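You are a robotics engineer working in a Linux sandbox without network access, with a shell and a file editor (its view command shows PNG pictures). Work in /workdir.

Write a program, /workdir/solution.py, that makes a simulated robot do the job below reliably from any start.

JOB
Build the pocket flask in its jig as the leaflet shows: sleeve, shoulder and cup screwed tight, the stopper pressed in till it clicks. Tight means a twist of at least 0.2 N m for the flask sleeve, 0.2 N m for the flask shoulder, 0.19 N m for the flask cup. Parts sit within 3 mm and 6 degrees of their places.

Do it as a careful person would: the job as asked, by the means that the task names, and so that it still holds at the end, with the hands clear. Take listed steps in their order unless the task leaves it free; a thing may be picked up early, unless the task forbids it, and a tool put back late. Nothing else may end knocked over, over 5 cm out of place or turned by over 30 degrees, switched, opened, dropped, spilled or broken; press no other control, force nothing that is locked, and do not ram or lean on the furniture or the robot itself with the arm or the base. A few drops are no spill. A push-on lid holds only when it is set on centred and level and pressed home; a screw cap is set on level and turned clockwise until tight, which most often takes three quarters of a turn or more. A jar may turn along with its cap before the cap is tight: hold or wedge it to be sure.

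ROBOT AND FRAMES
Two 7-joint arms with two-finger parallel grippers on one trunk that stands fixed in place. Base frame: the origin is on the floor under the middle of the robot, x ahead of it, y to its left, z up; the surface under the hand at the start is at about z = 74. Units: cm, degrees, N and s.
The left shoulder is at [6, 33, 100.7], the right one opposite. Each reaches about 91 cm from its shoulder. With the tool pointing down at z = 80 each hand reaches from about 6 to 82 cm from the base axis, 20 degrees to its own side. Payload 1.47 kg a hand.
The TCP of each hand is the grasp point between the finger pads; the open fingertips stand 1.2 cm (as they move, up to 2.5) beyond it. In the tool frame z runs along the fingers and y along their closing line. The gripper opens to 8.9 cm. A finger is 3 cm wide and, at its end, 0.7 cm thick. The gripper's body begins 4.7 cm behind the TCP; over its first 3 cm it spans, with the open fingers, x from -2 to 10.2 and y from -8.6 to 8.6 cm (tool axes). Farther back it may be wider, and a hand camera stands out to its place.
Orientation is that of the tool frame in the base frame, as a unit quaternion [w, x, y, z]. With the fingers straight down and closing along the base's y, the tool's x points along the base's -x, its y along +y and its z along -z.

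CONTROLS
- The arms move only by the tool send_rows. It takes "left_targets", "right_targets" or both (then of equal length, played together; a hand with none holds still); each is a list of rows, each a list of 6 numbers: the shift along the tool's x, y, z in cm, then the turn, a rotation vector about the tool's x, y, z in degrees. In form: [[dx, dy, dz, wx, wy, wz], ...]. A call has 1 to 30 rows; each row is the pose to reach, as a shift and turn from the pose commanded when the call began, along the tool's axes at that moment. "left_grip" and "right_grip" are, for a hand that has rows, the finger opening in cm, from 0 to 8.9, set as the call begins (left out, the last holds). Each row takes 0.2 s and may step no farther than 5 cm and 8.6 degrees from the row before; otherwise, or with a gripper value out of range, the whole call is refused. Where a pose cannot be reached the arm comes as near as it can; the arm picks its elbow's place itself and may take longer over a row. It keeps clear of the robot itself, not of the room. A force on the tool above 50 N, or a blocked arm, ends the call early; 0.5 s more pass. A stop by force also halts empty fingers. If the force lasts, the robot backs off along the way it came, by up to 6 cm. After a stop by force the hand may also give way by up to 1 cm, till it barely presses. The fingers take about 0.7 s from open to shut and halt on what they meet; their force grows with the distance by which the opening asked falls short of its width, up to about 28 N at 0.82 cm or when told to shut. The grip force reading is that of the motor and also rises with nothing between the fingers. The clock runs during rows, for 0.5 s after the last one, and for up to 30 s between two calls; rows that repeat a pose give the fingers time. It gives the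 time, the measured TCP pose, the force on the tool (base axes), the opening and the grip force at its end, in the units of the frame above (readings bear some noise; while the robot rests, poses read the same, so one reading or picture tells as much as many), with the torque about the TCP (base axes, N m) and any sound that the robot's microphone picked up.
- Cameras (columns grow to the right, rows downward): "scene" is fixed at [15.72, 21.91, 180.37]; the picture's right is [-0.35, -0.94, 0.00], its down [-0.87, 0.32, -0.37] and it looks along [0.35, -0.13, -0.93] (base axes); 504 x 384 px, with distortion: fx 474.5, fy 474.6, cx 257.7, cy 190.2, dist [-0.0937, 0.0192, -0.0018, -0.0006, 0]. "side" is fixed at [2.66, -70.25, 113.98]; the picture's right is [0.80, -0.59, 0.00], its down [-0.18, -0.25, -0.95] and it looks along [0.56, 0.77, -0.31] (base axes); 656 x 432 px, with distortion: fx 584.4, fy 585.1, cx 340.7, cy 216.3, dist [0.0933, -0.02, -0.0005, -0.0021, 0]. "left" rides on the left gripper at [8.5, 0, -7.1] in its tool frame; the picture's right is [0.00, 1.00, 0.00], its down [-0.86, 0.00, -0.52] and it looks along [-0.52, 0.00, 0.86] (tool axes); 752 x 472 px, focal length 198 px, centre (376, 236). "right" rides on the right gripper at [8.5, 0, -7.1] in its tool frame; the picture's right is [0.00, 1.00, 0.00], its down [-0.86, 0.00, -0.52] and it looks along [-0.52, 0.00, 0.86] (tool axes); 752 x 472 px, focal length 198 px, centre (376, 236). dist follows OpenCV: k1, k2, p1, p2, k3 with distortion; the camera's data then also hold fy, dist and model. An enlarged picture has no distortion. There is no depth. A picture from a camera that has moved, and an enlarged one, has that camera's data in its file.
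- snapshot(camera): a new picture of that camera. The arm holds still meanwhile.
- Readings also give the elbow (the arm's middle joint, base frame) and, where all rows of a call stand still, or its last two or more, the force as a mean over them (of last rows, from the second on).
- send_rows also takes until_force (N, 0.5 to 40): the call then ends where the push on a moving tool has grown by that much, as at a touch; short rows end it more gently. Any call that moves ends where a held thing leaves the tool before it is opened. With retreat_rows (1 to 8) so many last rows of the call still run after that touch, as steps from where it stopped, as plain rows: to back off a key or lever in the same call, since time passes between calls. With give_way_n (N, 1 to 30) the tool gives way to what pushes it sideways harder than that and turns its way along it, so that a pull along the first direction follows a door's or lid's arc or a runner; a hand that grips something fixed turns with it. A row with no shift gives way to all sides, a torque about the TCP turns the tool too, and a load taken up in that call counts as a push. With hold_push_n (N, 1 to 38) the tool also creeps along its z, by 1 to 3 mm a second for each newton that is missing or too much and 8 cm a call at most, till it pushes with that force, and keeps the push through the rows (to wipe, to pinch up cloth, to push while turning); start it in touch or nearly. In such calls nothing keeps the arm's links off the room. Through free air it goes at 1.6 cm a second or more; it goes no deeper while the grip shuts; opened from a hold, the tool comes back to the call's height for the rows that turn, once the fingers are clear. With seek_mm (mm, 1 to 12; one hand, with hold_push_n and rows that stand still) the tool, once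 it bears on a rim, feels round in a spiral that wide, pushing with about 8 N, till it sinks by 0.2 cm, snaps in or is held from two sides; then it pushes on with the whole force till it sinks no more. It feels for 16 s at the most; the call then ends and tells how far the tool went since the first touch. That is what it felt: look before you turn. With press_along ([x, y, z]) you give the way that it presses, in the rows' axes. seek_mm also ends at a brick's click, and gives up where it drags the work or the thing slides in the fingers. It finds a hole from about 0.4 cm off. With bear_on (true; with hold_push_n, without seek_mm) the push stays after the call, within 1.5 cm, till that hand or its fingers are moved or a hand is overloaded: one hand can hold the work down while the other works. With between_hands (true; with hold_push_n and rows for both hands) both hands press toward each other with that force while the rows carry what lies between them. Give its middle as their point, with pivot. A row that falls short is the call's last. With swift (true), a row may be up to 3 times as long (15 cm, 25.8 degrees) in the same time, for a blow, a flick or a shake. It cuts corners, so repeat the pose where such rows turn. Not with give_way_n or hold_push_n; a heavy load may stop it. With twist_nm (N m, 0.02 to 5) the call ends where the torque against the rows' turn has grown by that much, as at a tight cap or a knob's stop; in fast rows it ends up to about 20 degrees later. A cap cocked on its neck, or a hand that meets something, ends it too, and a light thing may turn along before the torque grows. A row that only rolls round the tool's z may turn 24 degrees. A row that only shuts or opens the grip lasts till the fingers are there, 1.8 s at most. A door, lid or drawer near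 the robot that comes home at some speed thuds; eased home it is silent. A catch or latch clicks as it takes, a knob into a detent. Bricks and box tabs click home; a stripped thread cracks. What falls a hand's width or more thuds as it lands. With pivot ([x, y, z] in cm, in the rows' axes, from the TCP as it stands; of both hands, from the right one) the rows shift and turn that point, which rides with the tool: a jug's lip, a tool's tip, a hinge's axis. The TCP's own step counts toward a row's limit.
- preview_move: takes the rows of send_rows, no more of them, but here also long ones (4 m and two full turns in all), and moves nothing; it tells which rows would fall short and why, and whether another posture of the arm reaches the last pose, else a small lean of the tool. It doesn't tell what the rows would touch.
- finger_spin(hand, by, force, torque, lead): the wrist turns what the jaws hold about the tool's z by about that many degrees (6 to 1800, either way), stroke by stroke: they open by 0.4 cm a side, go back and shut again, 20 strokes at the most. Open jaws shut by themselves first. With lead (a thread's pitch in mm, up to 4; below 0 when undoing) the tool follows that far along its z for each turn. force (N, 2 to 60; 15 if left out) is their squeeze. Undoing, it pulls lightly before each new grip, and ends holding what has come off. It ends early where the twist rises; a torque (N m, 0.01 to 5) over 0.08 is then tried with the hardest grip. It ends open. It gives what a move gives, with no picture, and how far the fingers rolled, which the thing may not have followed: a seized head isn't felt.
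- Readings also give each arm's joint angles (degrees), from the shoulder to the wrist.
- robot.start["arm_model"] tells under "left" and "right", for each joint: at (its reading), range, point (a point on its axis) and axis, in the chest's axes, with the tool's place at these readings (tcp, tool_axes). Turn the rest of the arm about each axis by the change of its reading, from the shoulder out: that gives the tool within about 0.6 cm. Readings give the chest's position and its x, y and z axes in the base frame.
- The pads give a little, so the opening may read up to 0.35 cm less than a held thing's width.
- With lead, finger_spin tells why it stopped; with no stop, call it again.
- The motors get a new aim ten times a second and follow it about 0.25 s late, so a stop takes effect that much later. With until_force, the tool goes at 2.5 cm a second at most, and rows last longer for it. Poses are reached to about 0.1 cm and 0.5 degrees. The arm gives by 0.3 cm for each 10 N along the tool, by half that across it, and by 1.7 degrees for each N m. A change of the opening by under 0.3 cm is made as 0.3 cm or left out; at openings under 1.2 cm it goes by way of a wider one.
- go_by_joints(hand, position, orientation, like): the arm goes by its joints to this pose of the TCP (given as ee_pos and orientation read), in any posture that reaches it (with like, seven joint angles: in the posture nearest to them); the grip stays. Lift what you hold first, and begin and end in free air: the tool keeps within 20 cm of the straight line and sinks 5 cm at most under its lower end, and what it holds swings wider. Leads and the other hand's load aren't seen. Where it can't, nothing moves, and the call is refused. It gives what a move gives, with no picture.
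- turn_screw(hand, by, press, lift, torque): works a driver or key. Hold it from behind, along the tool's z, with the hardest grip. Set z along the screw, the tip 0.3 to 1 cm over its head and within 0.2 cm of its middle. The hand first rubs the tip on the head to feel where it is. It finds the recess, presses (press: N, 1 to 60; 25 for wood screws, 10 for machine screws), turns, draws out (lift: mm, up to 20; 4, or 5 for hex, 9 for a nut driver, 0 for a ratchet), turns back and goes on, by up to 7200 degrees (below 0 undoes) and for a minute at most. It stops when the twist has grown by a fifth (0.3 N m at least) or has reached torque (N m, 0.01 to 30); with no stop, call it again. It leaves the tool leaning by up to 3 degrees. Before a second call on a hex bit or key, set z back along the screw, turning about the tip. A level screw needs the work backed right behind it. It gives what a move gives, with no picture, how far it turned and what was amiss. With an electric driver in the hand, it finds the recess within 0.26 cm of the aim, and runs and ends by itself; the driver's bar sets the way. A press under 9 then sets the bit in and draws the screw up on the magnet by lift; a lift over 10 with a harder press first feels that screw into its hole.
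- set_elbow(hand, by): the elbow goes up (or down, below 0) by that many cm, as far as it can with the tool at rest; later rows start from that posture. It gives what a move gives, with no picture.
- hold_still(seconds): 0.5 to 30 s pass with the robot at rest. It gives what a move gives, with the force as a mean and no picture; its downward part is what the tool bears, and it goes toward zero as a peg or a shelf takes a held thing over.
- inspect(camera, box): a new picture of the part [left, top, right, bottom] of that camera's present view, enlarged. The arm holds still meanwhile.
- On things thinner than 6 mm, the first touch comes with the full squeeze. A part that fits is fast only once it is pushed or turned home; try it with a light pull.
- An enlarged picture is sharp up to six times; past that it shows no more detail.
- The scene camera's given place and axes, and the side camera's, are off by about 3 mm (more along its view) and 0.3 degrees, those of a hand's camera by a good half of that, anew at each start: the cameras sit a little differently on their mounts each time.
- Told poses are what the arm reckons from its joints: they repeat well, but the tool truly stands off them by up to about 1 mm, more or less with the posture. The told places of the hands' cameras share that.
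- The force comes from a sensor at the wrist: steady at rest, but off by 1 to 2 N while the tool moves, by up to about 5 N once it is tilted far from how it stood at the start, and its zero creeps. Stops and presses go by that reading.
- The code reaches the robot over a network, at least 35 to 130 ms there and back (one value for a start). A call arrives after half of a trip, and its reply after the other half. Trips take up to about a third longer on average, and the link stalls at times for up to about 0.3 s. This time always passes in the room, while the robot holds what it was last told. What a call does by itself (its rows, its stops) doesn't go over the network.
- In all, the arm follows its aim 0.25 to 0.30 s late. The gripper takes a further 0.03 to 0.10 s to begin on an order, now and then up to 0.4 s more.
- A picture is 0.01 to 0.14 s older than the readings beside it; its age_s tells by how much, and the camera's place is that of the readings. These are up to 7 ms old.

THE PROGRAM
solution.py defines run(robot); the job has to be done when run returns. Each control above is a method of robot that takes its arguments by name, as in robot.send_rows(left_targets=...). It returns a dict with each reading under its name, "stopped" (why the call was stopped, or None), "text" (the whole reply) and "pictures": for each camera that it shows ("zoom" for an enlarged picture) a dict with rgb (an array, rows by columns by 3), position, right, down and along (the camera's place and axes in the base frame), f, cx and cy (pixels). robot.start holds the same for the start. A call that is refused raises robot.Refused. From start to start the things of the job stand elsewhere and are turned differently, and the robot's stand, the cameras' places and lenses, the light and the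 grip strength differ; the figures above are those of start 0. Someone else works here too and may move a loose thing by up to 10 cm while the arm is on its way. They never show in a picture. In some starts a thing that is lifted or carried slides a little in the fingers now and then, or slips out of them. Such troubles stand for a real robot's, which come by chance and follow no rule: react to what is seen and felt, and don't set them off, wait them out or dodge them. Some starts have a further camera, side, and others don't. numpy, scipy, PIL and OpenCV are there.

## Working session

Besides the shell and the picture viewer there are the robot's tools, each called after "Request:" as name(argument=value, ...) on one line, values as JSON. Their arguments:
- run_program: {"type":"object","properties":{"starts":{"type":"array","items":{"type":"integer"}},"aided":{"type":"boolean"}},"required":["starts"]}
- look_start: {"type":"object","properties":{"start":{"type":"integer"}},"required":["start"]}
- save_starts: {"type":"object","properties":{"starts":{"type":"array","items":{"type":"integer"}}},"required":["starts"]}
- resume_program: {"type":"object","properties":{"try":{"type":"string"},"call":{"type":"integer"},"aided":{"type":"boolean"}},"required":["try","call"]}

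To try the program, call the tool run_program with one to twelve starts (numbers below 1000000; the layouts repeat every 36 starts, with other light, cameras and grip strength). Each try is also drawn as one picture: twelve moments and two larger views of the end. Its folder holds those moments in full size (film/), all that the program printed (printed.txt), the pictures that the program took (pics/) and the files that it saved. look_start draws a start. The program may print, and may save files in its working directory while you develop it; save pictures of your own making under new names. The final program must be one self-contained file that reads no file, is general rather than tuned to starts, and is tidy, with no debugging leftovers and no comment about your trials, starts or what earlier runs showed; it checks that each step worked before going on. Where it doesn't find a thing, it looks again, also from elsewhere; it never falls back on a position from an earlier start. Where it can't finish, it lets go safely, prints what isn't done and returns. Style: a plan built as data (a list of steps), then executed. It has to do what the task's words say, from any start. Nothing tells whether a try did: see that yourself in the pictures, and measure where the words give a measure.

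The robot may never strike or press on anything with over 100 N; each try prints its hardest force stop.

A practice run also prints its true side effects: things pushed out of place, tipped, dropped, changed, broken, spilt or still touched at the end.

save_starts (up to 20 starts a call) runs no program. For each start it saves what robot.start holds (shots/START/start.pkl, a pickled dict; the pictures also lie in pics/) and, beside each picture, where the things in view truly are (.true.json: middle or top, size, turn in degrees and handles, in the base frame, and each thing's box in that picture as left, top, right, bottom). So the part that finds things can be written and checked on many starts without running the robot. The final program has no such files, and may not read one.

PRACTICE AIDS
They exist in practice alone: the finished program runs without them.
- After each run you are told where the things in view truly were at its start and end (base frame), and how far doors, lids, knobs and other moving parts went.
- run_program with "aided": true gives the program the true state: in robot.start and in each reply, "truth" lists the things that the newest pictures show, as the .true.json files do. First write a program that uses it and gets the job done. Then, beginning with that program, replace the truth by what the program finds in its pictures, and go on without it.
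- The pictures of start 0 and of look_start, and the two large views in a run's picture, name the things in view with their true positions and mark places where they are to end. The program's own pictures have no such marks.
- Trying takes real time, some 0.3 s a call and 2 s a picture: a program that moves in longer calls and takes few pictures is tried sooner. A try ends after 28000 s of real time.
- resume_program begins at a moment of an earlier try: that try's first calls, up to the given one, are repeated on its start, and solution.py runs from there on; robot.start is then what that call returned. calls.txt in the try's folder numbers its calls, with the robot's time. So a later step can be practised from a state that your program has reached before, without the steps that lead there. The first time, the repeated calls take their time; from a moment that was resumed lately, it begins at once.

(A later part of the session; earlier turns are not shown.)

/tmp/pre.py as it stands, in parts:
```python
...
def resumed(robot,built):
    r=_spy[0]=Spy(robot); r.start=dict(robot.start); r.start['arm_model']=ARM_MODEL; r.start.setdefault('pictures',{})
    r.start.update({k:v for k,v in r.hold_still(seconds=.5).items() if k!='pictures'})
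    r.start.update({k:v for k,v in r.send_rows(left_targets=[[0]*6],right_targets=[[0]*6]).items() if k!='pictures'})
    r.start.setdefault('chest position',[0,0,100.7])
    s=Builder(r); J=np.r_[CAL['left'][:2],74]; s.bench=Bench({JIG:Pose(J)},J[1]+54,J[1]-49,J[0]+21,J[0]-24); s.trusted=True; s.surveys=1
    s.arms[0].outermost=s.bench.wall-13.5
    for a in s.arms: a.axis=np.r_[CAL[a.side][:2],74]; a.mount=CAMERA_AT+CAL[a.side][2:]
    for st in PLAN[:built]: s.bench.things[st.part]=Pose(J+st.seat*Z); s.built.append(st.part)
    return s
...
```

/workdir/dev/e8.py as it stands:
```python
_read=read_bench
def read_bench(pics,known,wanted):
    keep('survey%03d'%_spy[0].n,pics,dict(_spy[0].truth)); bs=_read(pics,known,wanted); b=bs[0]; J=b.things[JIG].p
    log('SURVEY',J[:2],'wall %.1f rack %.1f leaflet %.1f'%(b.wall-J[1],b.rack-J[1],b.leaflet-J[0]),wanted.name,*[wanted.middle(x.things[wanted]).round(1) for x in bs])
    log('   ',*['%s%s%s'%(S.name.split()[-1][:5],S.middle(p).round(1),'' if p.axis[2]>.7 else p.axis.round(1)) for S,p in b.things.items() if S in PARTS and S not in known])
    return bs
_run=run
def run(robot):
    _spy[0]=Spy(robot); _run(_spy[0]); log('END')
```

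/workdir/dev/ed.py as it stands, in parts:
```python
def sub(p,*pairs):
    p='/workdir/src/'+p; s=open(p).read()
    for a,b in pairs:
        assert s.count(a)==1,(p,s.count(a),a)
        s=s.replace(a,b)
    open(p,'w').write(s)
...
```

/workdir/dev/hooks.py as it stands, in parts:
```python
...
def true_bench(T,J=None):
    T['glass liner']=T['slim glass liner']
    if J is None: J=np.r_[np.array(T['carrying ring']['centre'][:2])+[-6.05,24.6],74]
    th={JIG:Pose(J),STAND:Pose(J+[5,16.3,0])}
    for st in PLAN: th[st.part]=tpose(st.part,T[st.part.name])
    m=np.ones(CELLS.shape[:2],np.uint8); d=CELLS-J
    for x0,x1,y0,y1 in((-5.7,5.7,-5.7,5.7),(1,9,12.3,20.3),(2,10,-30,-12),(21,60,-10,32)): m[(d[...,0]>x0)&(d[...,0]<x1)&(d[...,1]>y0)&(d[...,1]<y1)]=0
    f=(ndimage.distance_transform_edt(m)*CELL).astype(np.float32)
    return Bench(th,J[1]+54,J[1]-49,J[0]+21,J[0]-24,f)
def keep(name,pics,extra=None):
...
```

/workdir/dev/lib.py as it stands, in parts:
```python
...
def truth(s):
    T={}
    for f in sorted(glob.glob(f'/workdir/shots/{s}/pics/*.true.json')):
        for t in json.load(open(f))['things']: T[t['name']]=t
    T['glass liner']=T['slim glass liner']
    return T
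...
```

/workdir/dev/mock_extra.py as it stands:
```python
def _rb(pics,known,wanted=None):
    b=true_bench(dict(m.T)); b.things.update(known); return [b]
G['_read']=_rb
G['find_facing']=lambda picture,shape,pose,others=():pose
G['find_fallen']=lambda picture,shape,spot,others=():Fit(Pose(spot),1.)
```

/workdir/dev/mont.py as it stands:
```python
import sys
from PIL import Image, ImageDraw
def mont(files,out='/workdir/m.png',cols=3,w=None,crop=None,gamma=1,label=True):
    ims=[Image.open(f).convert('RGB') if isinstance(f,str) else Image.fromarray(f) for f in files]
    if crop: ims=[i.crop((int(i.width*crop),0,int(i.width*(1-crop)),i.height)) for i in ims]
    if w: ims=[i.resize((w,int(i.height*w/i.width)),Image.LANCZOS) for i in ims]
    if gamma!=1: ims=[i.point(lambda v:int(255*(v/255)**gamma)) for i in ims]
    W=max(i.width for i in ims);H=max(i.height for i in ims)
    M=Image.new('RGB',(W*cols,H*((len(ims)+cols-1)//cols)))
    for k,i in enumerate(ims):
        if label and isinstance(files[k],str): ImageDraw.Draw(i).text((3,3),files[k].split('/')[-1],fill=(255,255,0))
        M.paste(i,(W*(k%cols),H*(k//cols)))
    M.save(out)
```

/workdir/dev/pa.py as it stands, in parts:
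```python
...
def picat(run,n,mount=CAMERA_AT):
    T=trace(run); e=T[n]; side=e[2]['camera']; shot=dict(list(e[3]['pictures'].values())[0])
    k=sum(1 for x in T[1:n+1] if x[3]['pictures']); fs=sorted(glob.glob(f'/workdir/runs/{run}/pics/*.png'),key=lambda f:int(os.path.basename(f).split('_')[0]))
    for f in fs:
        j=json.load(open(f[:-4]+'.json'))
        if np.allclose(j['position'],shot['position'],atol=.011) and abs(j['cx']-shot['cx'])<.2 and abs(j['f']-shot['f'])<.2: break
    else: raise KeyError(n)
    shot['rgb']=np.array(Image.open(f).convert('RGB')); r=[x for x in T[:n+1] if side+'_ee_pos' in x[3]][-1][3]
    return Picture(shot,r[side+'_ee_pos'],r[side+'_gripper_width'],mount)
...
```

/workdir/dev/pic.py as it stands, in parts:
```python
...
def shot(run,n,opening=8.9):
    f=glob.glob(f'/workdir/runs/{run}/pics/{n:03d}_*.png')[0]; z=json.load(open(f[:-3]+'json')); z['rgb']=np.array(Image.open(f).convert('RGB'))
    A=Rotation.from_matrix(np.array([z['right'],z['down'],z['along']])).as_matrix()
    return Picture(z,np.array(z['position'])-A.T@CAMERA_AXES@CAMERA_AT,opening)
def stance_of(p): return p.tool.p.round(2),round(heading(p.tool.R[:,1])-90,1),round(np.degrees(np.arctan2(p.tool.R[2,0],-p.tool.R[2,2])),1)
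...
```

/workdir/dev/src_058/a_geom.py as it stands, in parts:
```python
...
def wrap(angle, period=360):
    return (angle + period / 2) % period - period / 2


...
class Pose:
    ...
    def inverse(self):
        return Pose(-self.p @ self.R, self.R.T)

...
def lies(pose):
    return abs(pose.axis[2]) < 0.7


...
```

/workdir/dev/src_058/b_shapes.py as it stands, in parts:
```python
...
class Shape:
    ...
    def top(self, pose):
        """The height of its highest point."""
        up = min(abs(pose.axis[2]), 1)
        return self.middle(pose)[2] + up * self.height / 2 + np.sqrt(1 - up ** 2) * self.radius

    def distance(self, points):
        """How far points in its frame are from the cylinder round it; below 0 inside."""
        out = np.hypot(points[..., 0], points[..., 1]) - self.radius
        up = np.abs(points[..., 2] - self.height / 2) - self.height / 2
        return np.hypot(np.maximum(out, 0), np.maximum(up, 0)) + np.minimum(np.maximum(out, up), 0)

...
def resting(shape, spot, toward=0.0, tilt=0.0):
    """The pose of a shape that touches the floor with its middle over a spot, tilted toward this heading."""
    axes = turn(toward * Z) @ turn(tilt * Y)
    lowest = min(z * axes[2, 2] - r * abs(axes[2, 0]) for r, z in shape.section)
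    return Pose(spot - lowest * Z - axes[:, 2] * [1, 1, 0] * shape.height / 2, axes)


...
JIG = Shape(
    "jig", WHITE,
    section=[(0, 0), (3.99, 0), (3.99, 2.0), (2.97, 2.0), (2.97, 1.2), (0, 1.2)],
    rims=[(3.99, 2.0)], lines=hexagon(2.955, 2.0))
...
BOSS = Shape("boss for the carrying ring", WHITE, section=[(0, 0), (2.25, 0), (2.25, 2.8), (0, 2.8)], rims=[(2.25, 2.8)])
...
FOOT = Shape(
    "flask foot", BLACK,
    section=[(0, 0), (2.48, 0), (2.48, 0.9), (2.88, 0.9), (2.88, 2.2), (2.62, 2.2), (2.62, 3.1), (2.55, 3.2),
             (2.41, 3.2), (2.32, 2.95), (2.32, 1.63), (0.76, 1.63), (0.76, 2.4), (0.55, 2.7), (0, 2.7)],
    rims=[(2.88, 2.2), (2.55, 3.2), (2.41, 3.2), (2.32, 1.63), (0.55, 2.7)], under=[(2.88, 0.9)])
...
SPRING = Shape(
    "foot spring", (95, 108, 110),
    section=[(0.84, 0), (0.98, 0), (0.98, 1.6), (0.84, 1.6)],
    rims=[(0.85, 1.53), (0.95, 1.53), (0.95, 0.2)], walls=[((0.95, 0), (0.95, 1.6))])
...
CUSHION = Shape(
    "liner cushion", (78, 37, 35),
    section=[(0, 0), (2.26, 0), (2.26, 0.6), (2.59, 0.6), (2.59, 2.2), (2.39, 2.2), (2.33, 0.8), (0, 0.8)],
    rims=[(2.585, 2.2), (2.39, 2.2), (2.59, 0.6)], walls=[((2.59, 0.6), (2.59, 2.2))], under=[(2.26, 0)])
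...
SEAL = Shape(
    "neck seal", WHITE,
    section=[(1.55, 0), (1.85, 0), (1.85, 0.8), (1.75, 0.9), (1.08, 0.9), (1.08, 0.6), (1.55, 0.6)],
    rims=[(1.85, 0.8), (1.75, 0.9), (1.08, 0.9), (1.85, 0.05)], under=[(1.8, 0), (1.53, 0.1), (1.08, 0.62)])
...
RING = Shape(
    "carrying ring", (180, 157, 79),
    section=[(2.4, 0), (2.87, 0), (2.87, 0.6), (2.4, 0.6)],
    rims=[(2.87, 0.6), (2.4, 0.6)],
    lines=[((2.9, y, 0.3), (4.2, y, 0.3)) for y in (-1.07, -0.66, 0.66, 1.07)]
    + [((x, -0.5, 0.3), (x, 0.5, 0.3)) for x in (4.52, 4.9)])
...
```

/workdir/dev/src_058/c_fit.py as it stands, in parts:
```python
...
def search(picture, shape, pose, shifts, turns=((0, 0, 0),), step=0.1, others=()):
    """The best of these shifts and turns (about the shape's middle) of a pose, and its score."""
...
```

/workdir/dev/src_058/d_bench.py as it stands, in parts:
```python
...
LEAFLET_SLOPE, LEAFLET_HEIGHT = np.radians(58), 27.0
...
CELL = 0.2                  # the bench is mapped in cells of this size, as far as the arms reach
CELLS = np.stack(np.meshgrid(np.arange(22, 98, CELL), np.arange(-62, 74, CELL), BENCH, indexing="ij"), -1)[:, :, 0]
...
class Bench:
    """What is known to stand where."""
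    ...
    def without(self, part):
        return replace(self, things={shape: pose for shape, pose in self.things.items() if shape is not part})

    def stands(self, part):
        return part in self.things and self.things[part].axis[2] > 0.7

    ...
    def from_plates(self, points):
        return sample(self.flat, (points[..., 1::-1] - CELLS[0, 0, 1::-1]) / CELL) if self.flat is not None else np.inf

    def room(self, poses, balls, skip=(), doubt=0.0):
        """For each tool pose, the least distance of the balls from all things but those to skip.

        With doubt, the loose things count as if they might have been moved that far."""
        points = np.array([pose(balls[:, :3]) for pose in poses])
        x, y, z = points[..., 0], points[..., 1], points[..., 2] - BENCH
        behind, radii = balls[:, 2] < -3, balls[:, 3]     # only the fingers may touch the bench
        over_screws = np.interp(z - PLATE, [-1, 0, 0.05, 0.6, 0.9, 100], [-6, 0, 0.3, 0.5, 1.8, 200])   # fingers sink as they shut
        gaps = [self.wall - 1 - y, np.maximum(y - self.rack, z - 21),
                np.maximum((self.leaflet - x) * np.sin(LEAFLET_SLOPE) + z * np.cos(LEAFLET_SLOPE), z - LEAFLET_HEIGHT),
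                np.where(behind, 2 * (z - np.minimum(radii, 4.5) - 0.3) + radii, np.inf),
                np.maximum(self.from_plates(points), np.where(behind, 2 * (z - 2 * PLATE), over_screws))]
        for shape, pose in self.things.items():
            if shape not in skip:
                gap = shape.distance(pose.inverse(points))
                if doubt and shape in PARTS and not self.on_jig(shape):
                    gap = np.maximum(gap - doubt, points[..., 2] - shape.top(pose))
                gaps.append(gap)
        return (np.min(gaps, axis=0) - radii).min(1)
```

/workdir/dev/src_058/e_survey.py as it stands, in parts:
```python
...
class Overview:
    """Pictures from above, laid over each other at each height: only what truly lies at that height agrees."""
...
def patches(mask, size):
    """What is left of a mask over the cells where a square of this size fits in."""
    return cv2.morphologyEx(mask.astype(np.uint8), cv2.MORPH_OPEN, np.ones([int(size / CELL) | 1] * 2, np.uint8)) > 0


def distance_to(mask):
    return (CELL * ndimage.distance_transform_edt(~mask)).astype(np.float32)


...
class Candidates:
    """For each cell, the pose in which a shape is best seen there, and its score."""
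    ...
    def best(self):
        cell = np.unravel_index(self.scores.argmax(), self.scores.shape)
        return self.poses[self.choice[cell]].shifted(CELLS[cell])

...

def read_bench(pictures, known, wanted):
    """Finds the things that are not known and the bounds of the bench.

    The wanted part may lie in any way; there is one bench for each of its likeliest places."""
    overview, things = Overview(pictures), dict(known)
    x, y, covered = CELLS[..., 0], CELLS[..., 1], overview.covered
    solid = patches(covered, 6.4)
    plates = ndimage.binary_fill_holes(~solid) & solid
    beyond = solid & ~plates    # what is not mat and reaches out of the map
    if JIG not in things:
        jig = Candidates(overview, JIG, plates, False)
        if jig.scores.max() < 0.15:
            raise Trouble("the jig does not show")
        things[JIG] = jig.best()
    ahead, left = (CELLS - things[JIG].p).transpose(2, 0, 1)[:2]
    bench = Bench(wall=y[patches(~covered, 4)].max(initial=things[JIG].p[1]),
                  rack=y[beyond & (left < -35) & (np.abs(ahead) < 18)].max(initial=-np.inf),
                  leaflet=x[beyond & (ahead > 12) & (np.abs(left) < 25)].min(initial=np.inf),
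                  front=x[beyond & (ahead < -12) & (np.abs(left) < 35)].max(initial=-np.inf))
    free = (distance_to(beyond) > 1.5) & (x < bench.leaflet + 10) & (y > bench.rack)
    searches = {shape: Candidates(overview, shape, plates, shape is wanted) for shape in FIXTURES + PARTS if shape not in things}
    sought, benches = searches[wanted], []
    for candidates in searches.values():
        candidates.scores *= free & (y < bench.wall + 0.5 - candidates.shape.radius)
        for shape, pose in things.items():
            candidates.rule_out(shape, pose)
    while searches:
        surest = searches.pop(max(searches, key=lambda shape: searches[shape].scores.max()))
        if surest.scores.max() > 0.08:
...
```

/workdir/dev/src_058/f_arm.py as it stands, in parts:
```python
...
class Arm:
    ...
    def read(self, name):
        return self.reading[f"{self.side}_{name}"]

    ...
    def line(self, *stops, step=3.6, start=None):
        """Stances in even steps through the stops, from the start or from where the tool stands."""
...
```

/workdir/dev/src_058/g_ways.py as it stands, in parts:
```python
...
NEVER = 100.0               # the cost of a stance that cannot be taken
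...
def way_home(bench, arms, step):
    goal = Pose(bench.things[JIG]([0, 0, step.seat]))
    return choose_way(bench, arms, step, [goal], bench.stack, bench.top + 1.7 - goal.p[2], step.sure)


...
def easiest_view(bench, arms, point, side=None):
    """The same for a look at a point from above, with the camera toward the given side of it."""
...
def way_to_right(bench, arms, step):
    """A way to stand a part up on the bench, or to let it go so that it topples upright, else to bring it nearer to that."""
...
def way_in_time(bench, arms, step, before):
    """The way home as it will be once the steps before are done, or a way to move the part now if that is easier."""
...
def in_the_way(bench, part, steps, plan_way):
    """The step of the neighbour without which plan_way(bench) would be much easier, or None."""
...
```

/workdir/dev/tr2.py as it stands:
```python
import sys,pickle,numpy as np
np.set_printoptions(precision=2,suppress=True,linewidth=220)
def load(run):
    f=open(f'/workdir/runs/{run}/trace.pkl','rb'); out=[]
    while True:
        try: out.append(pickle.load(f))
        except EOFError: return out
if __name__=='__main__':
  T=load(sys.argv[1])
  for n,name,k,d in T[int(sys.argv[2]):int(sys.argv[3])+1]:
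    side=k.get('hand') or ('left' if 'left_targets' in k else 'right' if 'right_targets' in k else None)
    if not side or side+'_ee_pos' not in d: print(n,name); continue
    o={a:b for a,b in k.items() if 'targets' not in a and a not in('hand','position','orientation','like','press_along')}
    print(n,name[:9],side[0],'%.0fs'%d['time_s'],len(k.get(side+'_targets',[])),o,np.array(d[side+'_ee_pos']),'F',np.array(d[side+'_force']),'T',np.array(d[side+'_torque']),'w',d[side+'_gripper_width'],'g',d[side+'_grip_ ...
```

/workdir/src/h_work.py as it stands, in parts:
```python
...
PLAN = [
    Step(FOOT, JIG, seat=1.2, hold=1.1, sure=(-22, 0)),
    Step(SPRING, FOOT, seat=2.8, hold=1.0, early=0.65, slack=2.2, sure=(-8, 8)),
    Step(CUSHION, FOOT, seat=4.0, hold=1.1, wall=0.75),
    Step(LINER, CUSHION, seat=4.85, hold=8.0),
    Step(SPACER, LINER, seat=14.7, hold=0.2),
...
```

View /workdir/m.png

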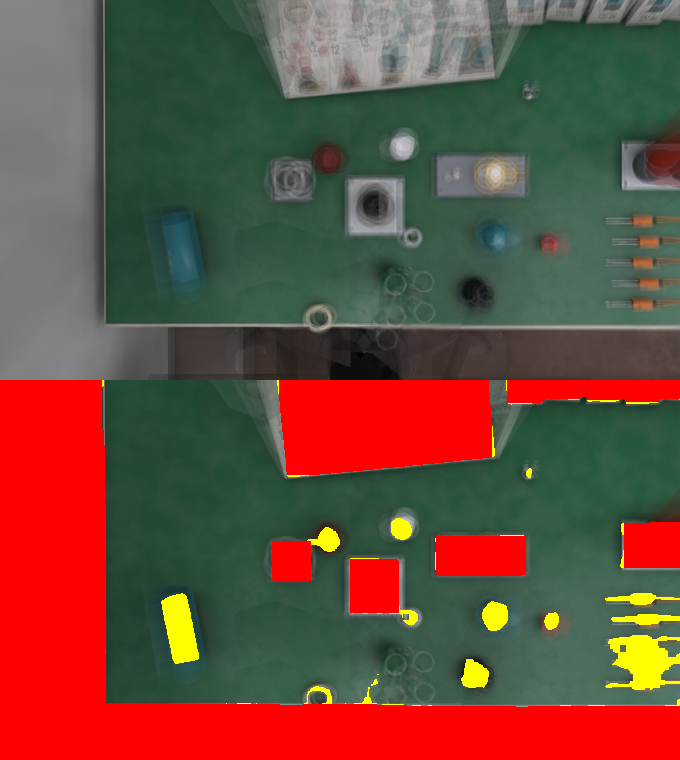

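```bash
cd /workdir/dev; cat zs.py; ls ../runs/058_start351/pics | grep png | sed 's/.png//' | tr '\n' ' ' | cut -c400-; echo; sed -n '/^SEAL = /,/^SHOULDER/p' ../src/b_shapes.py
```

```text
import sys,glob,cv2,numpy as np
from PIL import Image
from mont import mont
ims=[]
for a in sys.argv[1:]:
    run,ns=a.split(':')
    for n in ns.split(','):
        f=glob.glob(f'/workdir/runs/{run}/pics/{int(n):03d}_*.png')[0]
        im=np.array(Image.open(f).convert('RGB')); im=(255*(im/255.)**.7).astype(np.uint8); im=cv2.resize(im,(752,472))[:,126:626]
        im=cv2.resize(im,(375,354),interpolation=cv2.INTER_AREA); cv2.putText(im,run[9:]+' '+n,(4,16),0,.5,(255,255,0),1); ims.append(im)
mont(ims,cols=4)
zoom 176_left 178_left 180_left 182_left 184_left 186_left 193_right 195_right 197_right 199_right 201_right 203_right 209_zoom 214_zoom 216_zoom 224_zoom 233_zoom 240_zoom 241_zoom 257_zoom 261_zoom 268_zoom 269_zoom 275_zoom 278_zoom 286_zoom 287_zoom 294_zoom 297_zoom 303_zoom 304_zoom 319_zoom 324_zoom 331_zoom 332_zoom 339_zoom 342_zoom 349_zoom 350_zoom 355_zoom 358_zoom 364_zoom 365_zoom 373_zoom 

SEAL = Shape(
    "neck seal", WHITE,
    section=[(1.55, 0), (1.85, 0), (1.85, 0.8), (1.75, 0.9), (1.08, 0.9), (1.08, 0.6), (1.55, 0.6)],
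    rims=[(1.85, 0.8), (1.75, 0.9), (1.08, 0.9), (1.85, 0.05)], under=[(1.8, 0), (1.53, 0.1), (1.08, 0.62)])
SHOULDER = Shape(
```

```bash
cd /workdir/dev; python3 zs.py 058_start351:257,261,268,269,275,278,286,287; python3 - <<'E'
from pic import *
for n in (261,268): print(stance_of(shot('058_start351',n)))
E
```

```text
(array([39.79,  1.86, 79.49]), -250.1, np.float64(-0.2))
(array([59.55,  4.12, 95.62]), -250.1, np.float64(-0.3))
```

View /workdir/m.png

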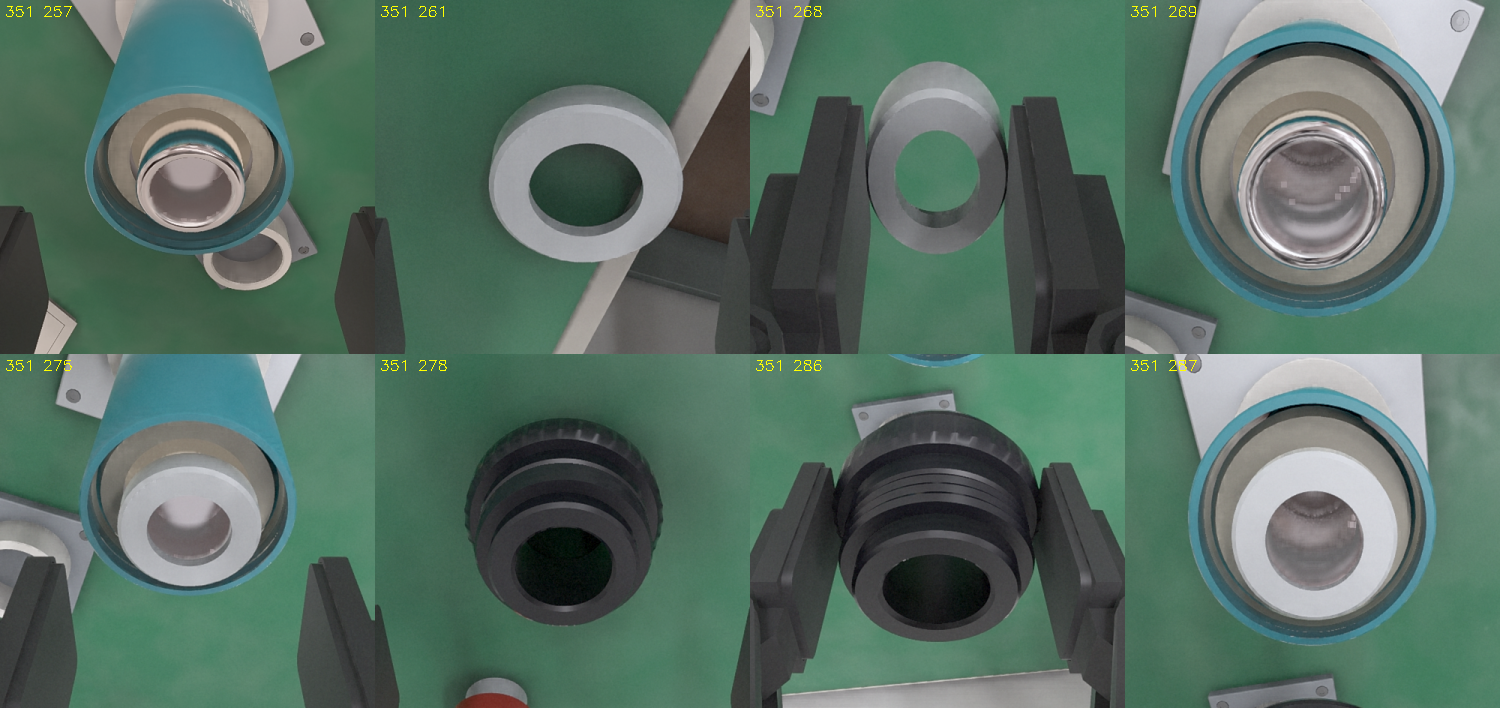

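```bash
cd /workdir/dev; grep -n "leaflet" ../src/*.py *.py | grep -v "^solution\|^v2\|^e8" | cut -c1-170 | head -30; cat mock.py | head -60
```

```text
../src/a_geom.py:1:"""Builds the pocket flask in its jig, in the leaflet's order. Units: cm, degrees, N, N m."""
../src/d_bench.py:42:    leaflet: float = np.inf     # x of the leaflet's foot
../src/d_bench.py:94:                np.maximum((self.leaflet - x) * np.sin(LEAFLET_SLOPE) + z * np.cos(LEAFLET_SLOPE), z - LEAFLET_HEIGHT),
../src/e_survey.py:168:                  leaflet=x[beyond & (ahead > 12) & (np.abs(left) < 25)].min(initial=np.inf),
../src/e_survey.py:170:    free = (distance_to(beyond) > 1.5) & (x < bench.leaflet + 10) & (y > bench.rack)
e10.py:6:    log('SURVEY',J[:2],'wall %.1f rack %.1f leaflet %.1f'%(b.wall-J[1],b.rack-J[1],b.leaflet-J[0]),*_found)
e12.py:4:    log('SURVEY',J[:2],'wall %.1f rack %.1f leaflet %.1f'%(b.wall-J[1],b.rack-J[1],b.leaflet-J[0]),wanted.name,*[wanted.middle(x.things[wanted]).round(1) for x i
e17.py:4:    log('SURVEY',J[:2],'wall %.1f rack %.1f leaflet %.1f'%(b.wall-J[1],b.rack-J[1],b.leaflet-J[0]),wanted.name,*[wanted.middle(x.things[wanted]).round(1) for x i
mc.py:20:        if min(sh.distance(q.inverse(pts)).min() for sh,q in b.things.items())>S.radius and b.from_plates(pts[None]).min()>S.radius*.6 and b.front+1<spot[0]<b.le
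r4.py:3:b.things={a:c for a,c in b.things.items() if a is JIG or b.on_jig(a)}; print('J',J,'wall',b.wall,'rack',b.rack,'leaflet',b.leaflet)
r4.py:5:for x in np.r_[b.leaflet-S.radius-np.array([0,1,2,4,7]),J[0]+np.array([0,-12,-18,-21])]:
v10.py:8:        elif n!='leaflet': R.append((np.linalg.norm(c),min(np.linalg.norm(c-[6,33]),np.linalg.norm(c-[6,-33])),c[0]))
v5.py:18:  print(n,'%.0fs'%(time.time()-t),'wall %.1f rack %.1f leaf %.1f'%(b.wall-J[1],b.rack-J[1],b.leaflet-J[0]),[S.name for S in FIXTURES+PARTS if S not in b.things],
# ideal robot with stubbed sight: exercises the logic and watches elbows, wrists and clearances
import sys,os,pickle,json,glob,time,numpy as np
_d='/tmp/mock'+os.environ.get('MK',''); os.makedirs(_d,exist_ok=True); os.chdir(_d)
G={}; exec(compile(open('/workdir/solution.py').read(),'solution.py','exec'),G); globals().update({k:v for k,v in G.items() if k[0]!='_'})
def truth(s):
    T={}
    for f in sorted(glob.glob(f'/workdir/shots/{s}/pics/*.true.json')):
        for t in json.load(open(f))['things']: T[t['name']]=t
    return T
class Mock:
    class Refused(Exception): pass
    def __init__(s,n):
        s.start=pickle.load(open(f'/workdir/shots/{n}/start.pkl','rb')); s.T=truth(n); s.start['truth']=list(s.T.values()); s.r={k:v for k,v in s.start.items() if k!='pictures'}
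        s.arm={h:Arm(s,h) for h in('left','right')}; s.pose={h:a.pose for h,a in s.arm.items()}; s.j={h:np.array(s.start[h+'_joint angles']) for h in s.arm}
        s.rows=0; s.swings=0; s.worst=dict(elbow=-99,q6=99,margin=99,miss=0,gap=99); s.where={}; s.n=0
        s.wall=s.T['carrying ring']['centre'][1]+24.6+54
    def out(s,**k):
        s.n+=1
        for h,p in s.pose.items():
            x,y,z,w=Rotation.from_matrix(p.R).as_quat(); s.r[h+'_ee_pos']=p.p.tolist(); s.r[h+'_orientation']=[w,x,y,z]; s.r[h+'_joint angles']=s.j[h].tolist()
        return {**s.r,'stopped':None,**k}
    def bad(s,key,v,sign):
        if sign*v>sign*s.worst[key]:
            s.worst[key]=round(float(v),1); f=sys._getframe(2); names=[]
            while f:
                if f.f_code.co_filename=='solution.py' and f.f_code.co_name not in('call','send','follow','move','run','build','fit'): names.append(f.f_code.co_name)
                if 'step' in f.f_locals and hasattr(f.f_locals['step'],'part'): part=f.f_locals['step'].part.name.split()[-1]; names.append('') if 0 else None; s.part=part
                f=f.f_back
            s.where[key]=getattr(s,'part','')+':'+'/'.join(names[:2])
    def send_rows(s,**k):
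        h='left' if 'left_targets' in k else 'right'; p0=s.pose[h]; rows=k[h+'_targets']; assert 1<=len(rows)<=30; last=p0; c=s.arm[h].chain
        o='right' if h=='left' else 'left'
        for r in rows:
            p=p0@Pose(np.array(r[:3]),turn(r[3:])); d=last.inverse@p
            assert np.linalg.norm(d.p)<=5 and np.linalg.norm(Rotation.from_matrix(d.R).as_rotvec(degrees=True))<=8.6,('row too long',d.p)
            last=p; j=s.j[h]=c.track(s.j[h],p); t,pts,_=c.forward(j); s.rows+=1
            if h=='left': s.bad('elbow',pts[3][1]-s.wall,1)
            s.bad('q6',abs(j[5]),-1); s.bad('margin',np.minimum(j-c.range[:,0],c.range[:,1]-j).min(),-1); s.bad('miss',np.linalg.norm(t.p-p.p),1)
            A=p(HB[:,:3]); B=s.pose[o](HB[:,:3]); gap=(np.linalg.norm(A[:,None]-B,axis=-1)-HB[:,3]-HB[:,3:]).min(); s.bad('gap',gap,-1)
            if gap<3 and os.environ.get('V'): print(s.n,h,p.p.round(0),p.axis.round(1),s.pose[o].p.round(0),s.pose[o].axis.round(1),round(gap,1))
        s.pose[h]=last
        if h+'_grip' in k:
            g=k[h+'_grip']; s.r[h+'_gripper_width']=g+.9 if all(np.allclose(r,0,atol=1e-6) for r in rows) and g<s.r[h+'_gripper_width']-2 else g
        return s.out(**({'heard':'snap'} if k.get('hold_push_n',0)>20 else {}))
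    def go_by_joints(s,hand,position,orientation,like=None):
        w,x,y,z=orientation; s.pose[hand]=Pose(np.array(position),Rotation.from_quat([x,y,z,w]).as_matrix()); s.j[hand]=s.arm[hand].chain.track(np.array(like,float),s.pose[hand]); s.swings+=1; return s.out()
    def finger_spin(s,hand,**k): return s.out(**{'stopped':'the twist at the wrist rose','fingers rolled':530})
    def shot(s,h):
        if h not in s.pose: return dict(rgb=np.zeros((8,8,3),np.uint8))
        A=CAMERA_AXES@s.pose[h].R.T; return dict(rgb=np.zeros((472,752,3),np.uint8),right=A[0],down=A[1],along=A[2],f=198,cx=376,cy=236)
    def snapshot(s,camera): return {'pictures':{camera:s.shot(camera)}}
    def inspect(s,camera,box): assert 0<=box[0]<box[2]<=752 and 0<=box[1]<box[3]<=472,box; return {'pictures':{'zoom':s.shot(camera)}}
G["print"]=lambda *a,**k:print(*a,**k) if k else None
HB=hand_balls(6)[::12]; HB=np.r_[HB,hand_balls(6)[-5:]]
G['search']=lambda picture,shape,pose,*a,**k:(pose,1.); G['refine']=lambda pictures,shape,pose,*a,**k:Fit(pose,1.); G['keep']=lambda *a:None
if os.path.exists('/workdir/dev/mock_extra.py'): exec(open('/workdir/dev/mock_extra.py').read())
for n in map(int,sys.argv[1:]):
    open('log.txt','w'); m=Mock(n); t=time.time(); G['run'](m)
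    print(n,'calls',m.n,'rows',m.rows,'swings',m.swings,'%.0fs'%(time.time()-t),' '.join(f'{k} {v}({m.where[k]})' if {'elbow':v>-13,'q6':v<12,'margin':v<5,'miss':v>.3,'gap':v<4}[k] else '' for k,v in m.worst.items()),' '.join('%s:%s'%(l.split()[4][:5],l.split('[')[2].split()[1].rstrip('.')) for l in open('log.txt') if ' way ' in l and (abs(float(l.split('[')[2].split()[1]))>8 or float(l.split()[-1].rstrip(']') or l.split()[-2])<74.5) and 'sleeve' not in l),[l[-60:] for l in open('log.txt') if 'TROUBLE' in l][:1],flush=True)
```

```bash
cd /workdir/dev; cat mc.py; cat > ed_t.py <<'E'
from ed import *
sub('d_bench.py',
('''    leaflet: float = np.inf     # x of the leaflet's foot
''','''    leaflet: tuple = ((999, -1), (999, 1))      # x and y of the two ends of its foot
    back: float = np.inf    # x at which the tall things beside it begin
'''),
('''        gaps = [self.wall - 1 - y, np.maximum(y - self.rack, z - 21),
                np.maximum((self.leaflet - x) * np.sin(LEAFLET_SLOPE) + z * np.cos(LEAFLET_SLOPE), z - LEAFLET_HEIGHT),
''','''        feet, ends = np.transpose(self.leaflet)
        before = (np.interp(y, ends, feet) - x) * np.sin(LEAFLET_SLOPE) + z * np.cos(LEAFLET_SLOPE)
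        beside = np.maximum(ends[0] - y, y - ends[1]) - 2
        gaps = [self.wall - 1 - y, np.maximum(y - self.rack, z - 21),
                np.maximum(np.minimum(np.maximum(before, beside), self.back - 1 - x), z - LEAFLET_HEIGHT),
'''))
sub('e_survey.py',
('''    bench = Bench(wall=y[patches(~covered, 4)].max(initial=things[JIG].p[1]),
                  rack=y[beyond & (left < -35) & (np.abs(ahead) < 18)].max(initial=-np.inf),
                  leaflet=x[beyond & (ahead > 12) & (np.abs(left) < 25)].min(initial=np.inf),
                  front=x[beyond & (ahead < -12) & (np.abs(left) < 35)].max(initial=-np.inf))
    free = (distance_to(beyond) > 1.5) & (x < bench.leaflet + 10) & (y > bench.rack)
''','''    bench = Bench(wall=y[patches(~covered, 4)].max(initial=things[JIG].p[1]),
                  rack=y[beyond & (left < -35) & (np.abs(ahead) < 18)].max(initial=-np.inf),
                  front=x[beyond & (ahead < -12) & (np.abs(left) < 35)].max(initial=-np.inf))
    bench.leaflet, bench.back = back_of_bench(beyond & (ahead > 12) & (y > bench.rack + 3) & (y < bench.wall - 3))
    free = (distance_to(beyond) > 1.5) & (ahead < 32) & (y > bench.rack)
'''),
('''def read_bench(pictures''','''def back_of_bench(tall):
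    """From the cells under the tall things at the back: the ends of the leaflet's foot, and where the others begin."""
    feet, ys = np.where(tall, CELLS[..., 0], CELLS[-1, 0, 0]).min(0), CELLS[0, :, 1]
    under = np.flatnonzero(feet < feet.min() + 6)
    slant = np.polyfit(ys[under], feet[under], 1)[0]
    offset = (feet - slant * ys)[under].min()
    others = np.r_[feet[:max(under[0] - 10, 1)], feet[under[-1] + 10:]]
    return tuple((offset + slant * y, y) for y in ys[under[[0, -1]]]), others.min()


def read_bench(pictures'''))
E
python3 ed_t.py
cat > v2.py <<'E'
from pic import *
import re
ims=[]
for run in sorted(glob.glob('/workdir/runs/05[28]_*')):
    run=run.split('/')[-1]
    ns=[int(f.split('/')[-1][:3]) for f in sorted(glob.glob(f'/workdir/runs/{run}/pics/*.png')) if re.search('(left|right).png',f)][2:14]
    pics=[shot(run,n) for n in ns]; ov=Overview(pics)
    x,y,covered=CELLS[...,0],CELLS[...,1],ov.covered
    solid=patches(covered,6.4); plates=ndimage.binary_fill_holes(~solid)&solid; beyond=solid&~plates
    J=Candidates(ov,JIG,plates,False).best().p; ahead,left=(CELLS-J).transpose(2,0,1)[:2]
    wall=y[patches(~covered,4)].max(); rack=y[beyond&(left<-35)&(np.abs(ahead)<18)].max(initial=-np.inf)
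    L,back=back_of_bench(beyond&(ahead>12)&(y>rack+3)&(y<wall-3)); L=np.array(L)
    print(run,J[:2],'old %.1f'%(x[beyond&(ahead>12)&(np.abs(left)<25)].min()-J[0]),(L-J[:2]).round(1).tolist(),'back %.1f (%.1f) rack %.1f'%(back-J[0],back,rack-J[1]),flush=True)
    im=np.zeros(solid.shape+(3,),np.uint8); im[covered]=(255,255,0); im[solid]=(255,0,0)
    P=((L-CELLS[0,0,:2])/CELL).astype(int)[:,::-1]; cv2.line(im,tuple(P[0].tolist()),tuple(P[1].tolist()),(0,255,255),3); r=int((back-22)/CELL); cv2.line(im,(0,r),(680,r),(255,255,255),2)
    ims.append(cv2.resize(im[::-1,::-1],(340,190),interpolation=cv2.INTER_AREA))
mont(ims,cols=4)
E
time python3 v2.py
```

```text
# how often a part that has fallen can be stood up, as planned
from lib import *
exec(open('/workdir/dev/hooks.py').read().split('def _note')[1].split('Builder.peek=_peek')[1])
import collections
class R: pass
rng=np.random.default_rng(int(sys.argv[1])); mode=sys.argv[2]; res=collections.defaultdict(list)
names=sys.argv[4].split(',') if len(sys.argv)>4 else None
for trial in range(int(sys.argv[3])):
    n=rng.integers(36); r=R(); r.start=pickle.load(open(f'/workdir/shots/{n}/start.pkl','rb')); b=true_bench(truth(n)); J=b.things[JIG].p
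    arms=[Arm(r,'left'),Arm(r,'right')]; arms[0].outermost=b.wall-13.5
    k=rng.choice([i for i,s in enumerate(PLAN) if s.part is not RING and (not names or s.part.name.split()[-1] in names)]); S=PLAN[k].part
    for s in PLAN[:k]: b.things[s.part]=Pose(J+s.seat*Z)
    b.things[BOSS]=Pose(J+[6.05,-23.55,0]); home=b.things.pop(S)
    for _ in range(200):
        tilt=180 if (S.flat or rng.random()<.25) and not S.long and S is not SPRING else S.lying
        if mode=='plate':
            a=90*rng.integers(4); d=turn(a*Z)@X; spot=J+d*(5.6+S.radius*(1 if tilt==180 else .8))+np.cross(Z,d)*rng.uniform(-6,6); h=a+rng.choice([90,-90])+rng.normal()*8
        else: spot=home.p*[1,1,0]+74*Z; spot=spot+(J-spot)*rng.uniform(0,1.2)+np.r_[rng.normal(size=2)*7,0]; h=rng.uniform(0,360)
        p=resting(S,spot,h,tilt); pts=p([[0,0,z] for z in np.linspace(0,S.height,5)])
        if min(sh.distance(q.inverse(pts)).min() for sh,q in b.things.items())>S.radius and b.from_plates(pts[None]).min()>S.radius*.6 and b.front+1<spot[0]<b.leaflet+2 and spot[1]<b.wall-3: break
    else: continue
    b.things[S]=p; step=replace(PLAN[k],wall=0.,soft=S in(CUSHION,SEAL),fallen=not S.long); out=[]; t0=time.time()
    for move in range(4):
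        if b.stands(S): break
        pw=lambda b:way_to_right(b,arms,step); w=pw(b); o=w.cost>8 and in_the_way(b,S,PLAN[k:],pw)
        if o: b=b.without(o.part); out.append('room'); w=pw(b)
        if not w.arm: out.append('NONE'); break
        out.append('%s%.0f'%('E' if w.step.endwise else '',w.cost))
        b.things[S]=resting(S,S.spot(w.goal)) if S.flat and lies(w.goal) else w.goal
    ok=b.stands(S); res[S.name].append(ok)
    if not ok or len(out)>2 or any('E' in o for o in out): print('ok ' if ok else 'BAD',n,S.name,'J',J[:2].round(),'rel',(spot-J)[:2].round(1),'h %.0f'%wrap(h),tilt,out,'%.0fs'%(time.time()-t0),flush=True)
print({k.split()[-1]:'%d/%d'%(sum(v),len(v)) for k,v in res.items()})
052_start336 [51.6  3.8] old 21.2 [[20.6, -21.6], [23.3, 20.6]] back 36.2 (87.8) rack -49.2
052_start337 [51.4  4.2] old 20.6 [[19.8, -23.0], [22.1, 19.0]] back 36.4 (87.8) rack -49.2
052_start338 [66.2  9. ] old 22.2 [[24.3, -24.4], [21.7, 17.6]] back 31.6 (97.8) rack -49.0
052_start339 [66.6 -1. ] old 21.8 [[23.7, -16.6], [21.1, 25.2]] back 31.2 (97.8) rack -48.8
052_start340 [66.8  9. ] old 22.2 [[23.9, -22.6], [21.8, 19.8]] back 31.0 (97.8) rack -48.8
052_start341 [56.6 -1.2] old 21.0 [[20.3, -18.4], [23.9, 23.8]] back 35.8 (92.4) rack -48.8
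052_start342 [66.6  3.8] old 22.0 [[22.0, -12.6], [22.0, 29.4]] back 31.2 (97.8) rack -49.4
052_start343 [66.6  9. ] old 19.0 [[19.5, -21.6], [18.9, 21.0]] back 31.2 (97.8) rack -49.0
052_start344 [61.8 -1.2] old 19.4 [[20.3, -9.6], [19.1, 32.8]] back 36.0 (97.8) rack -48.8
052_start345 [56.8  4.2] old 22.2 [[21.5, -20.0], [25.1, 21.8]] back 36.8 (93.6) rack -49.4
052_start346 [61.4  9. ] old 22.2 [[23.3, -23.0], [21.9, 19.4]] back 36.4 (97.8) rack -49.4
052_start347 [66.8 -1. ] old 22.8 [[22.8, -14.8], [22.8, 27.4]] back 31.0 (97.8) rack -49.2
058_start348 [66.6 -6. ] old 17.2 [[21.2, -16.8], [16.3, 25.4]] back 31.2 (97.8) rack -48.8
058_start349 [66.6 -1.2] old 20.4 [[19.7, -17.8], [23.3, 24.6]] back 31.2 (97.8) rack -48.8
058_start350 [61.6  4. ] old 16.2 [[15.4, -15.8], [19.0, 26.2]] back 36.2 (97.8) rack -49.0
058_start351 [61.4 -1. ] old 22.0 [[24.6, -23.2], [21.3, 19.2]] back 36.4 (97.8) rack -49.0
058_start352 [56.6 -1. ] old 22.6 [[25.2, -23.6], [21.8, 18.2]] back 36.8 (93.4) rack -50.0
058_start353 [66.6 -1. ] old 19.4 [[18.6, -23.4], [22.9, 18.4]] back 31.2 (97.8) rack -48.8
058_start354 [56.4 13.8] old 16.2 [[18.2, -17.8], [15.6, 24.8]] back 34.6 (91.0) rack -48.6
058_start355 [56.6 -6.2] old 22.6 [[22.4, -17.2], [23.1, 25.4]] back 36.0 (92.6) rack -49.0
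058_start356 [56.6  4.2] old 19.8 [[23.0, -16.0], [19.1, 25.8]] back 36.4 (93.0) rack -49.2
058_start357 [66.6 -1.2] old 16.0 [[18.0, -15.4], [15.5, 26.6]] back 31.2 (97.8) rack -49.0
058_start358 [56.8 -0.8] old 20.0 [[19.6, -17.4], [20.7, 24.6]] back 36.8 (93.6) rack -49.2
058_start359 [51.4  4. ] old 17.6 [[18.8, -9.0], [17.1, 33.6]] back 36.4 (87.8) rack -48.8
real	0m45.522s
user	0m40.536s
sys	0m1.926s
```

View /workdir/m.png

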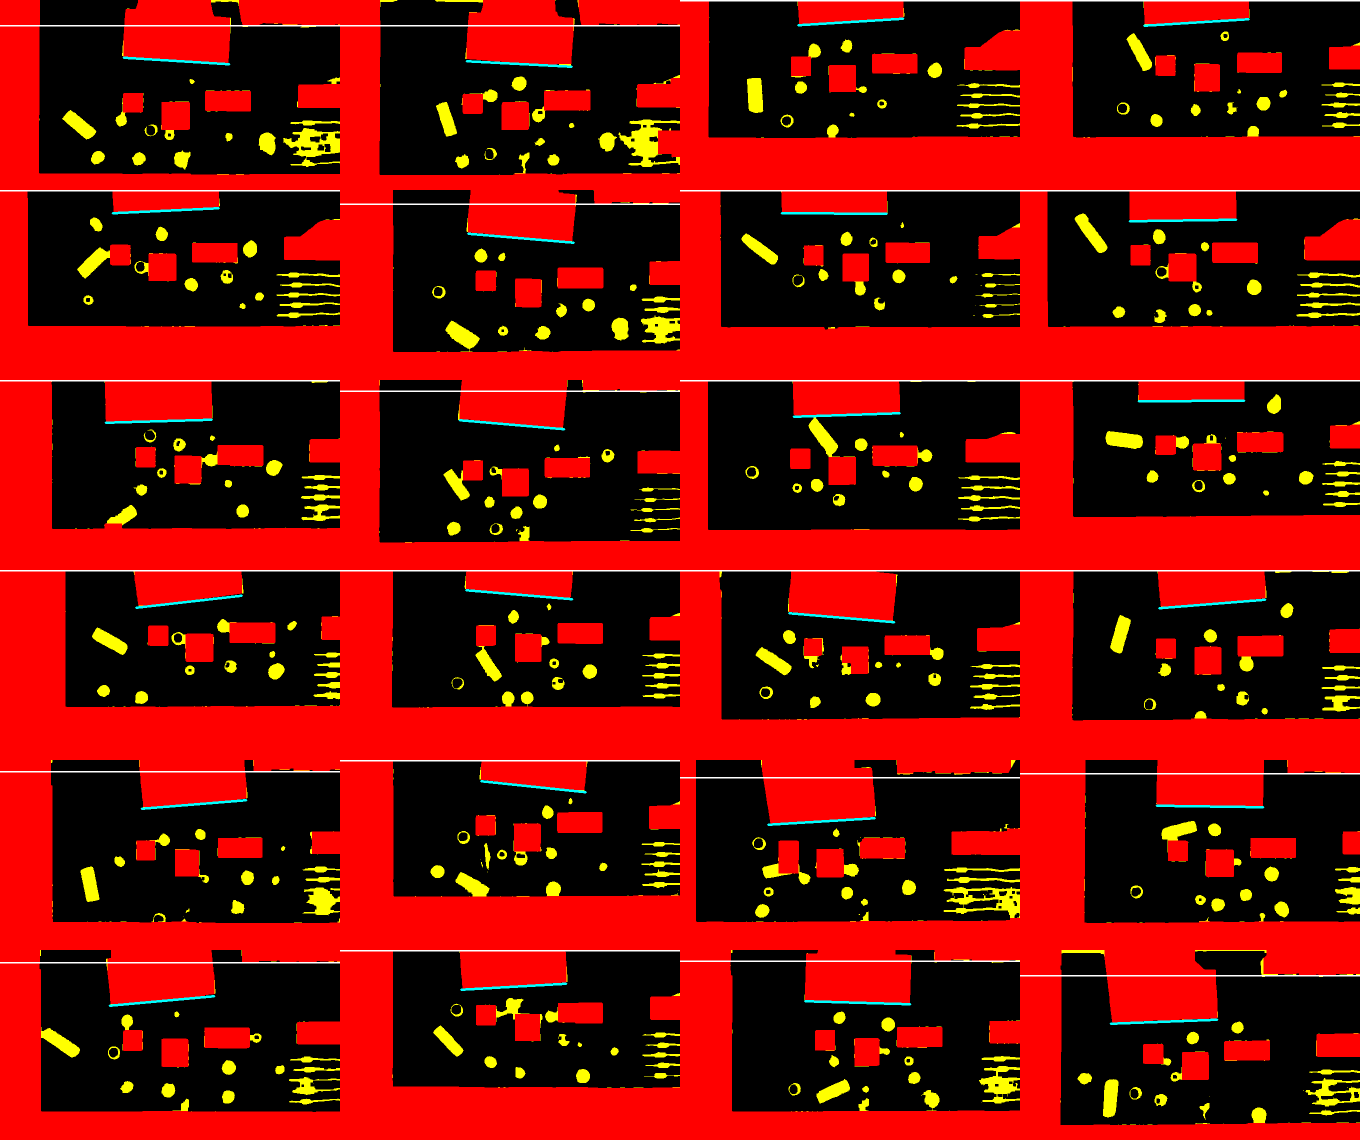

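```bash
cd /workdir/dev; sed -i 's/return Bench(th,J\[1\]+54,J\[1\]-49,J\[0\]+21,J\[0\]-24,f)/return Bench(th,J[1]+54,J[1]-49,((J[0]+21,J[1]-19),(J[0]+21,J[1]+23)),J[0]+36,J[0]-24,f)/' hooks.py
sed -i "s/b.leaflet-J\[0\]/b.leaflet[0][0]-J[0]/" e8.py; sed -i 's/J\[1\]-49,J\[0\]+21,J\[0\]-24)/J[1]-49,((J[0]+21,J[1]-19),(J[0]+21,J[1]+23)),J[0]+36,J[0]-24)/' /tmp/pre.py
cat > mc2.py <<'E'
# how often a part that has fallen anywhere near can be brought home, as planned
from lib import *
exec(open('/workdir/dev/hooks.py').read().split('def _note')[1].split('Builder.peek=_peek')[1])
import collections
class R: pass
rng=np.random.default_rng(int(sys.argv[1])); res=collections.defaultdict(list); T0=time.time()
while time.time()-T0<float(sys.argv[2]):
    n=rng.integers(36); r=R(); r.start=pickle.load(open(f'/workdir/shots/{n}/start.pkl','rb')); b=true_bench(truth(n)); J=b.things[JIG].p
    arms=[Arm(r,'left'),Arm(r,'right')]; arms[0].outermost=b.wall-13.5
    k=rng.integers(12); S=PLAN[k].part
    for s in PLAN[:k]: b.things[s.part]=Pose(J+s.seat*Z)
    b.things[BOSS]=Pose(J+[6.05,-23.55,0]); home=b.things.pop(S)
    for _ in range(200):
        u=rng.random(); tilt=0 if S is RING else 90 if S.long else 0 if u<.4 else 180 if (S.flat or u<.55) and S is not SPRING else S.lying
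        spot=home.p*[1,1,0]+74*Z; spot=spot+(J-spot)*rng.uniform(0,.6)+np.r_[rng.normal(size=2)*9,0]; h=rng.uniform(0,360)
        p=resting(S,spot,h,tilt); pts=p([[0,0,z] for z in np.linspace(0,S.height,5)]); rel=spot-J
        if min(sh.distance(q.inverse(pts)).min() for sh,q in b.things.items())>S.radius and b.from_plates(pts[None]).min()>S.radius*.6 and b.front+1<spot[0] and (pts[:,0].max()-J[0]<(21-S.radius*.5 if -21<rel[1]<25 else 30)) and b.rack+3<spot[1]<b.wall-3: break
    else: continue
    b.things[S]=p; step=replace(PLAN[k],wall=0.,soft=S in(CUSHION,SEAL),fallen=not S.long); out=[]; t0=time.time()
    if easiest_view(b,arms,np.r_[spot[:2],S.top(p)])[0]>=NEVER: out.append('NOVIEW')
    for move in range(4):
        if b.stands(S): break
        pw=lambda b:way_to_right(b,arms,step); w=pw(b); o=w.cost>8 and in_the_way(b,S,PLAN[k:],pw)
        if o: b=b.without(o.part); out.append('room'); w=pw(b)
        if not w.arm: out.append('NONE'); break
        out.append('%s%.0f'%('E' if w.step.endwise else '',w.cost))
        b.things[S]=resting(S,S.spot(w.goal)) if S.flat and lies(w.goal) else w.goal
    ok=b.stands(S) and 'NOVIEW' not in out
    if ok:
        pw=lambda b:way_in_time(b,arms,PLAN[k],[]); w=pw(b); o=w.cost>8 and in_the_way(b,S,PLAN[k:],pw)
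        if o: b=b.without(o.part); w=pw(b)
        ok=w.cost<NEVER; out.append('home%.0f'%w.cost)
    res[S.name].append(ok)
    if not ok: print('BAD',n,S.name,'J',J[:2].round(),'rel',rel[:2].round(1),'reach %.0f'%min(np.linalg.norm((spot-a.shoulder)[:2]) for a in arms),'h %.0f'%wrap(h),tilt,out,flush=True)
print({k.split()[-1]:'%d/%d'%(sum(v),len(v)) for k,v in res.items()})
E
cat > v3.py <<'E'
from pic import *
class R: pass
r=R(); r.start=pickle.load(open('/workdir/shots/28/start.pkl','rb')); arms=[Arm(r,'left'),Arm(r,'right')]
pics=[shot('058_start352',n) for n in (469,472,474,476,478,480,487,490,492,494,496,498)]
J=np.array([56.5,-1,74]); b=read_bench(pics,{JIG:Pose(J),FOOT:Pose(J+1.2*Z)},SPRING)[0]; print(b.things[SPRING].p,b.things[SPRING].axis,b.leaflet)
for w in way_home(b,arms,PLAN[1]),way_in_time(b,arms,PLAN[1],[]): print(w.cost,w.arm and w.arm.side,w.lean,w.pick_yaw)
E
python3 v3.py; export OMP_NUM_THREADS=1 OPENBLAS_NUM_THREADS=1; (python3 mc2.py 1 150 > /tmp/a1 &  python3 mc2.py 2 150 > /tmp/a2; wait); cat /tmp/a1 /tmp/a2
```

```text
[ 43.2  -50.8   74.98] [-1.  0.  0.] ((np.float64(81.97222106649997), np.float64(-24.399999999999466)), (np.float64(78.3951875736771), np.float64(17.000000000001123)))
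100.0 None 0.0 0.0
100.0 None 0.0 0.0
BAD 25 carrying ring J [66. -1.] rel [ -0.4 -26.4] reach 60 h 69 0 ['home100']
{'seal': '6/6', 'ring': '5/6', 'cup': '15/15', 'beaker': '9/9', 'stopper': '9/9', 'foot': '4/4', 'sleeve': '4/4', 'shoulder': '4/4', 'spring': '5/5', 'liner': '7/7', 'cushion': '4/4'}
BAD 13 carrying ring J [51.  4.] rel [ -0.  -16.7] reach 50 h -111 0 ['home100']
BAD 8 flask stopper J [61. 14.] rel [-8.9  1.2] reach 50 h -4 90 ['NONE']
{'liner': '5/5', 'cushion': '7/7', 'ring': '5/5', 'stopper': '8/9', 'spring': '12/12', 'shoulder': '7/7', 'beaker': '8/8', 'cup': '3/3', 'sleeve': '2/2', 'foot': '2/2', 'seal': '6/6'}
```

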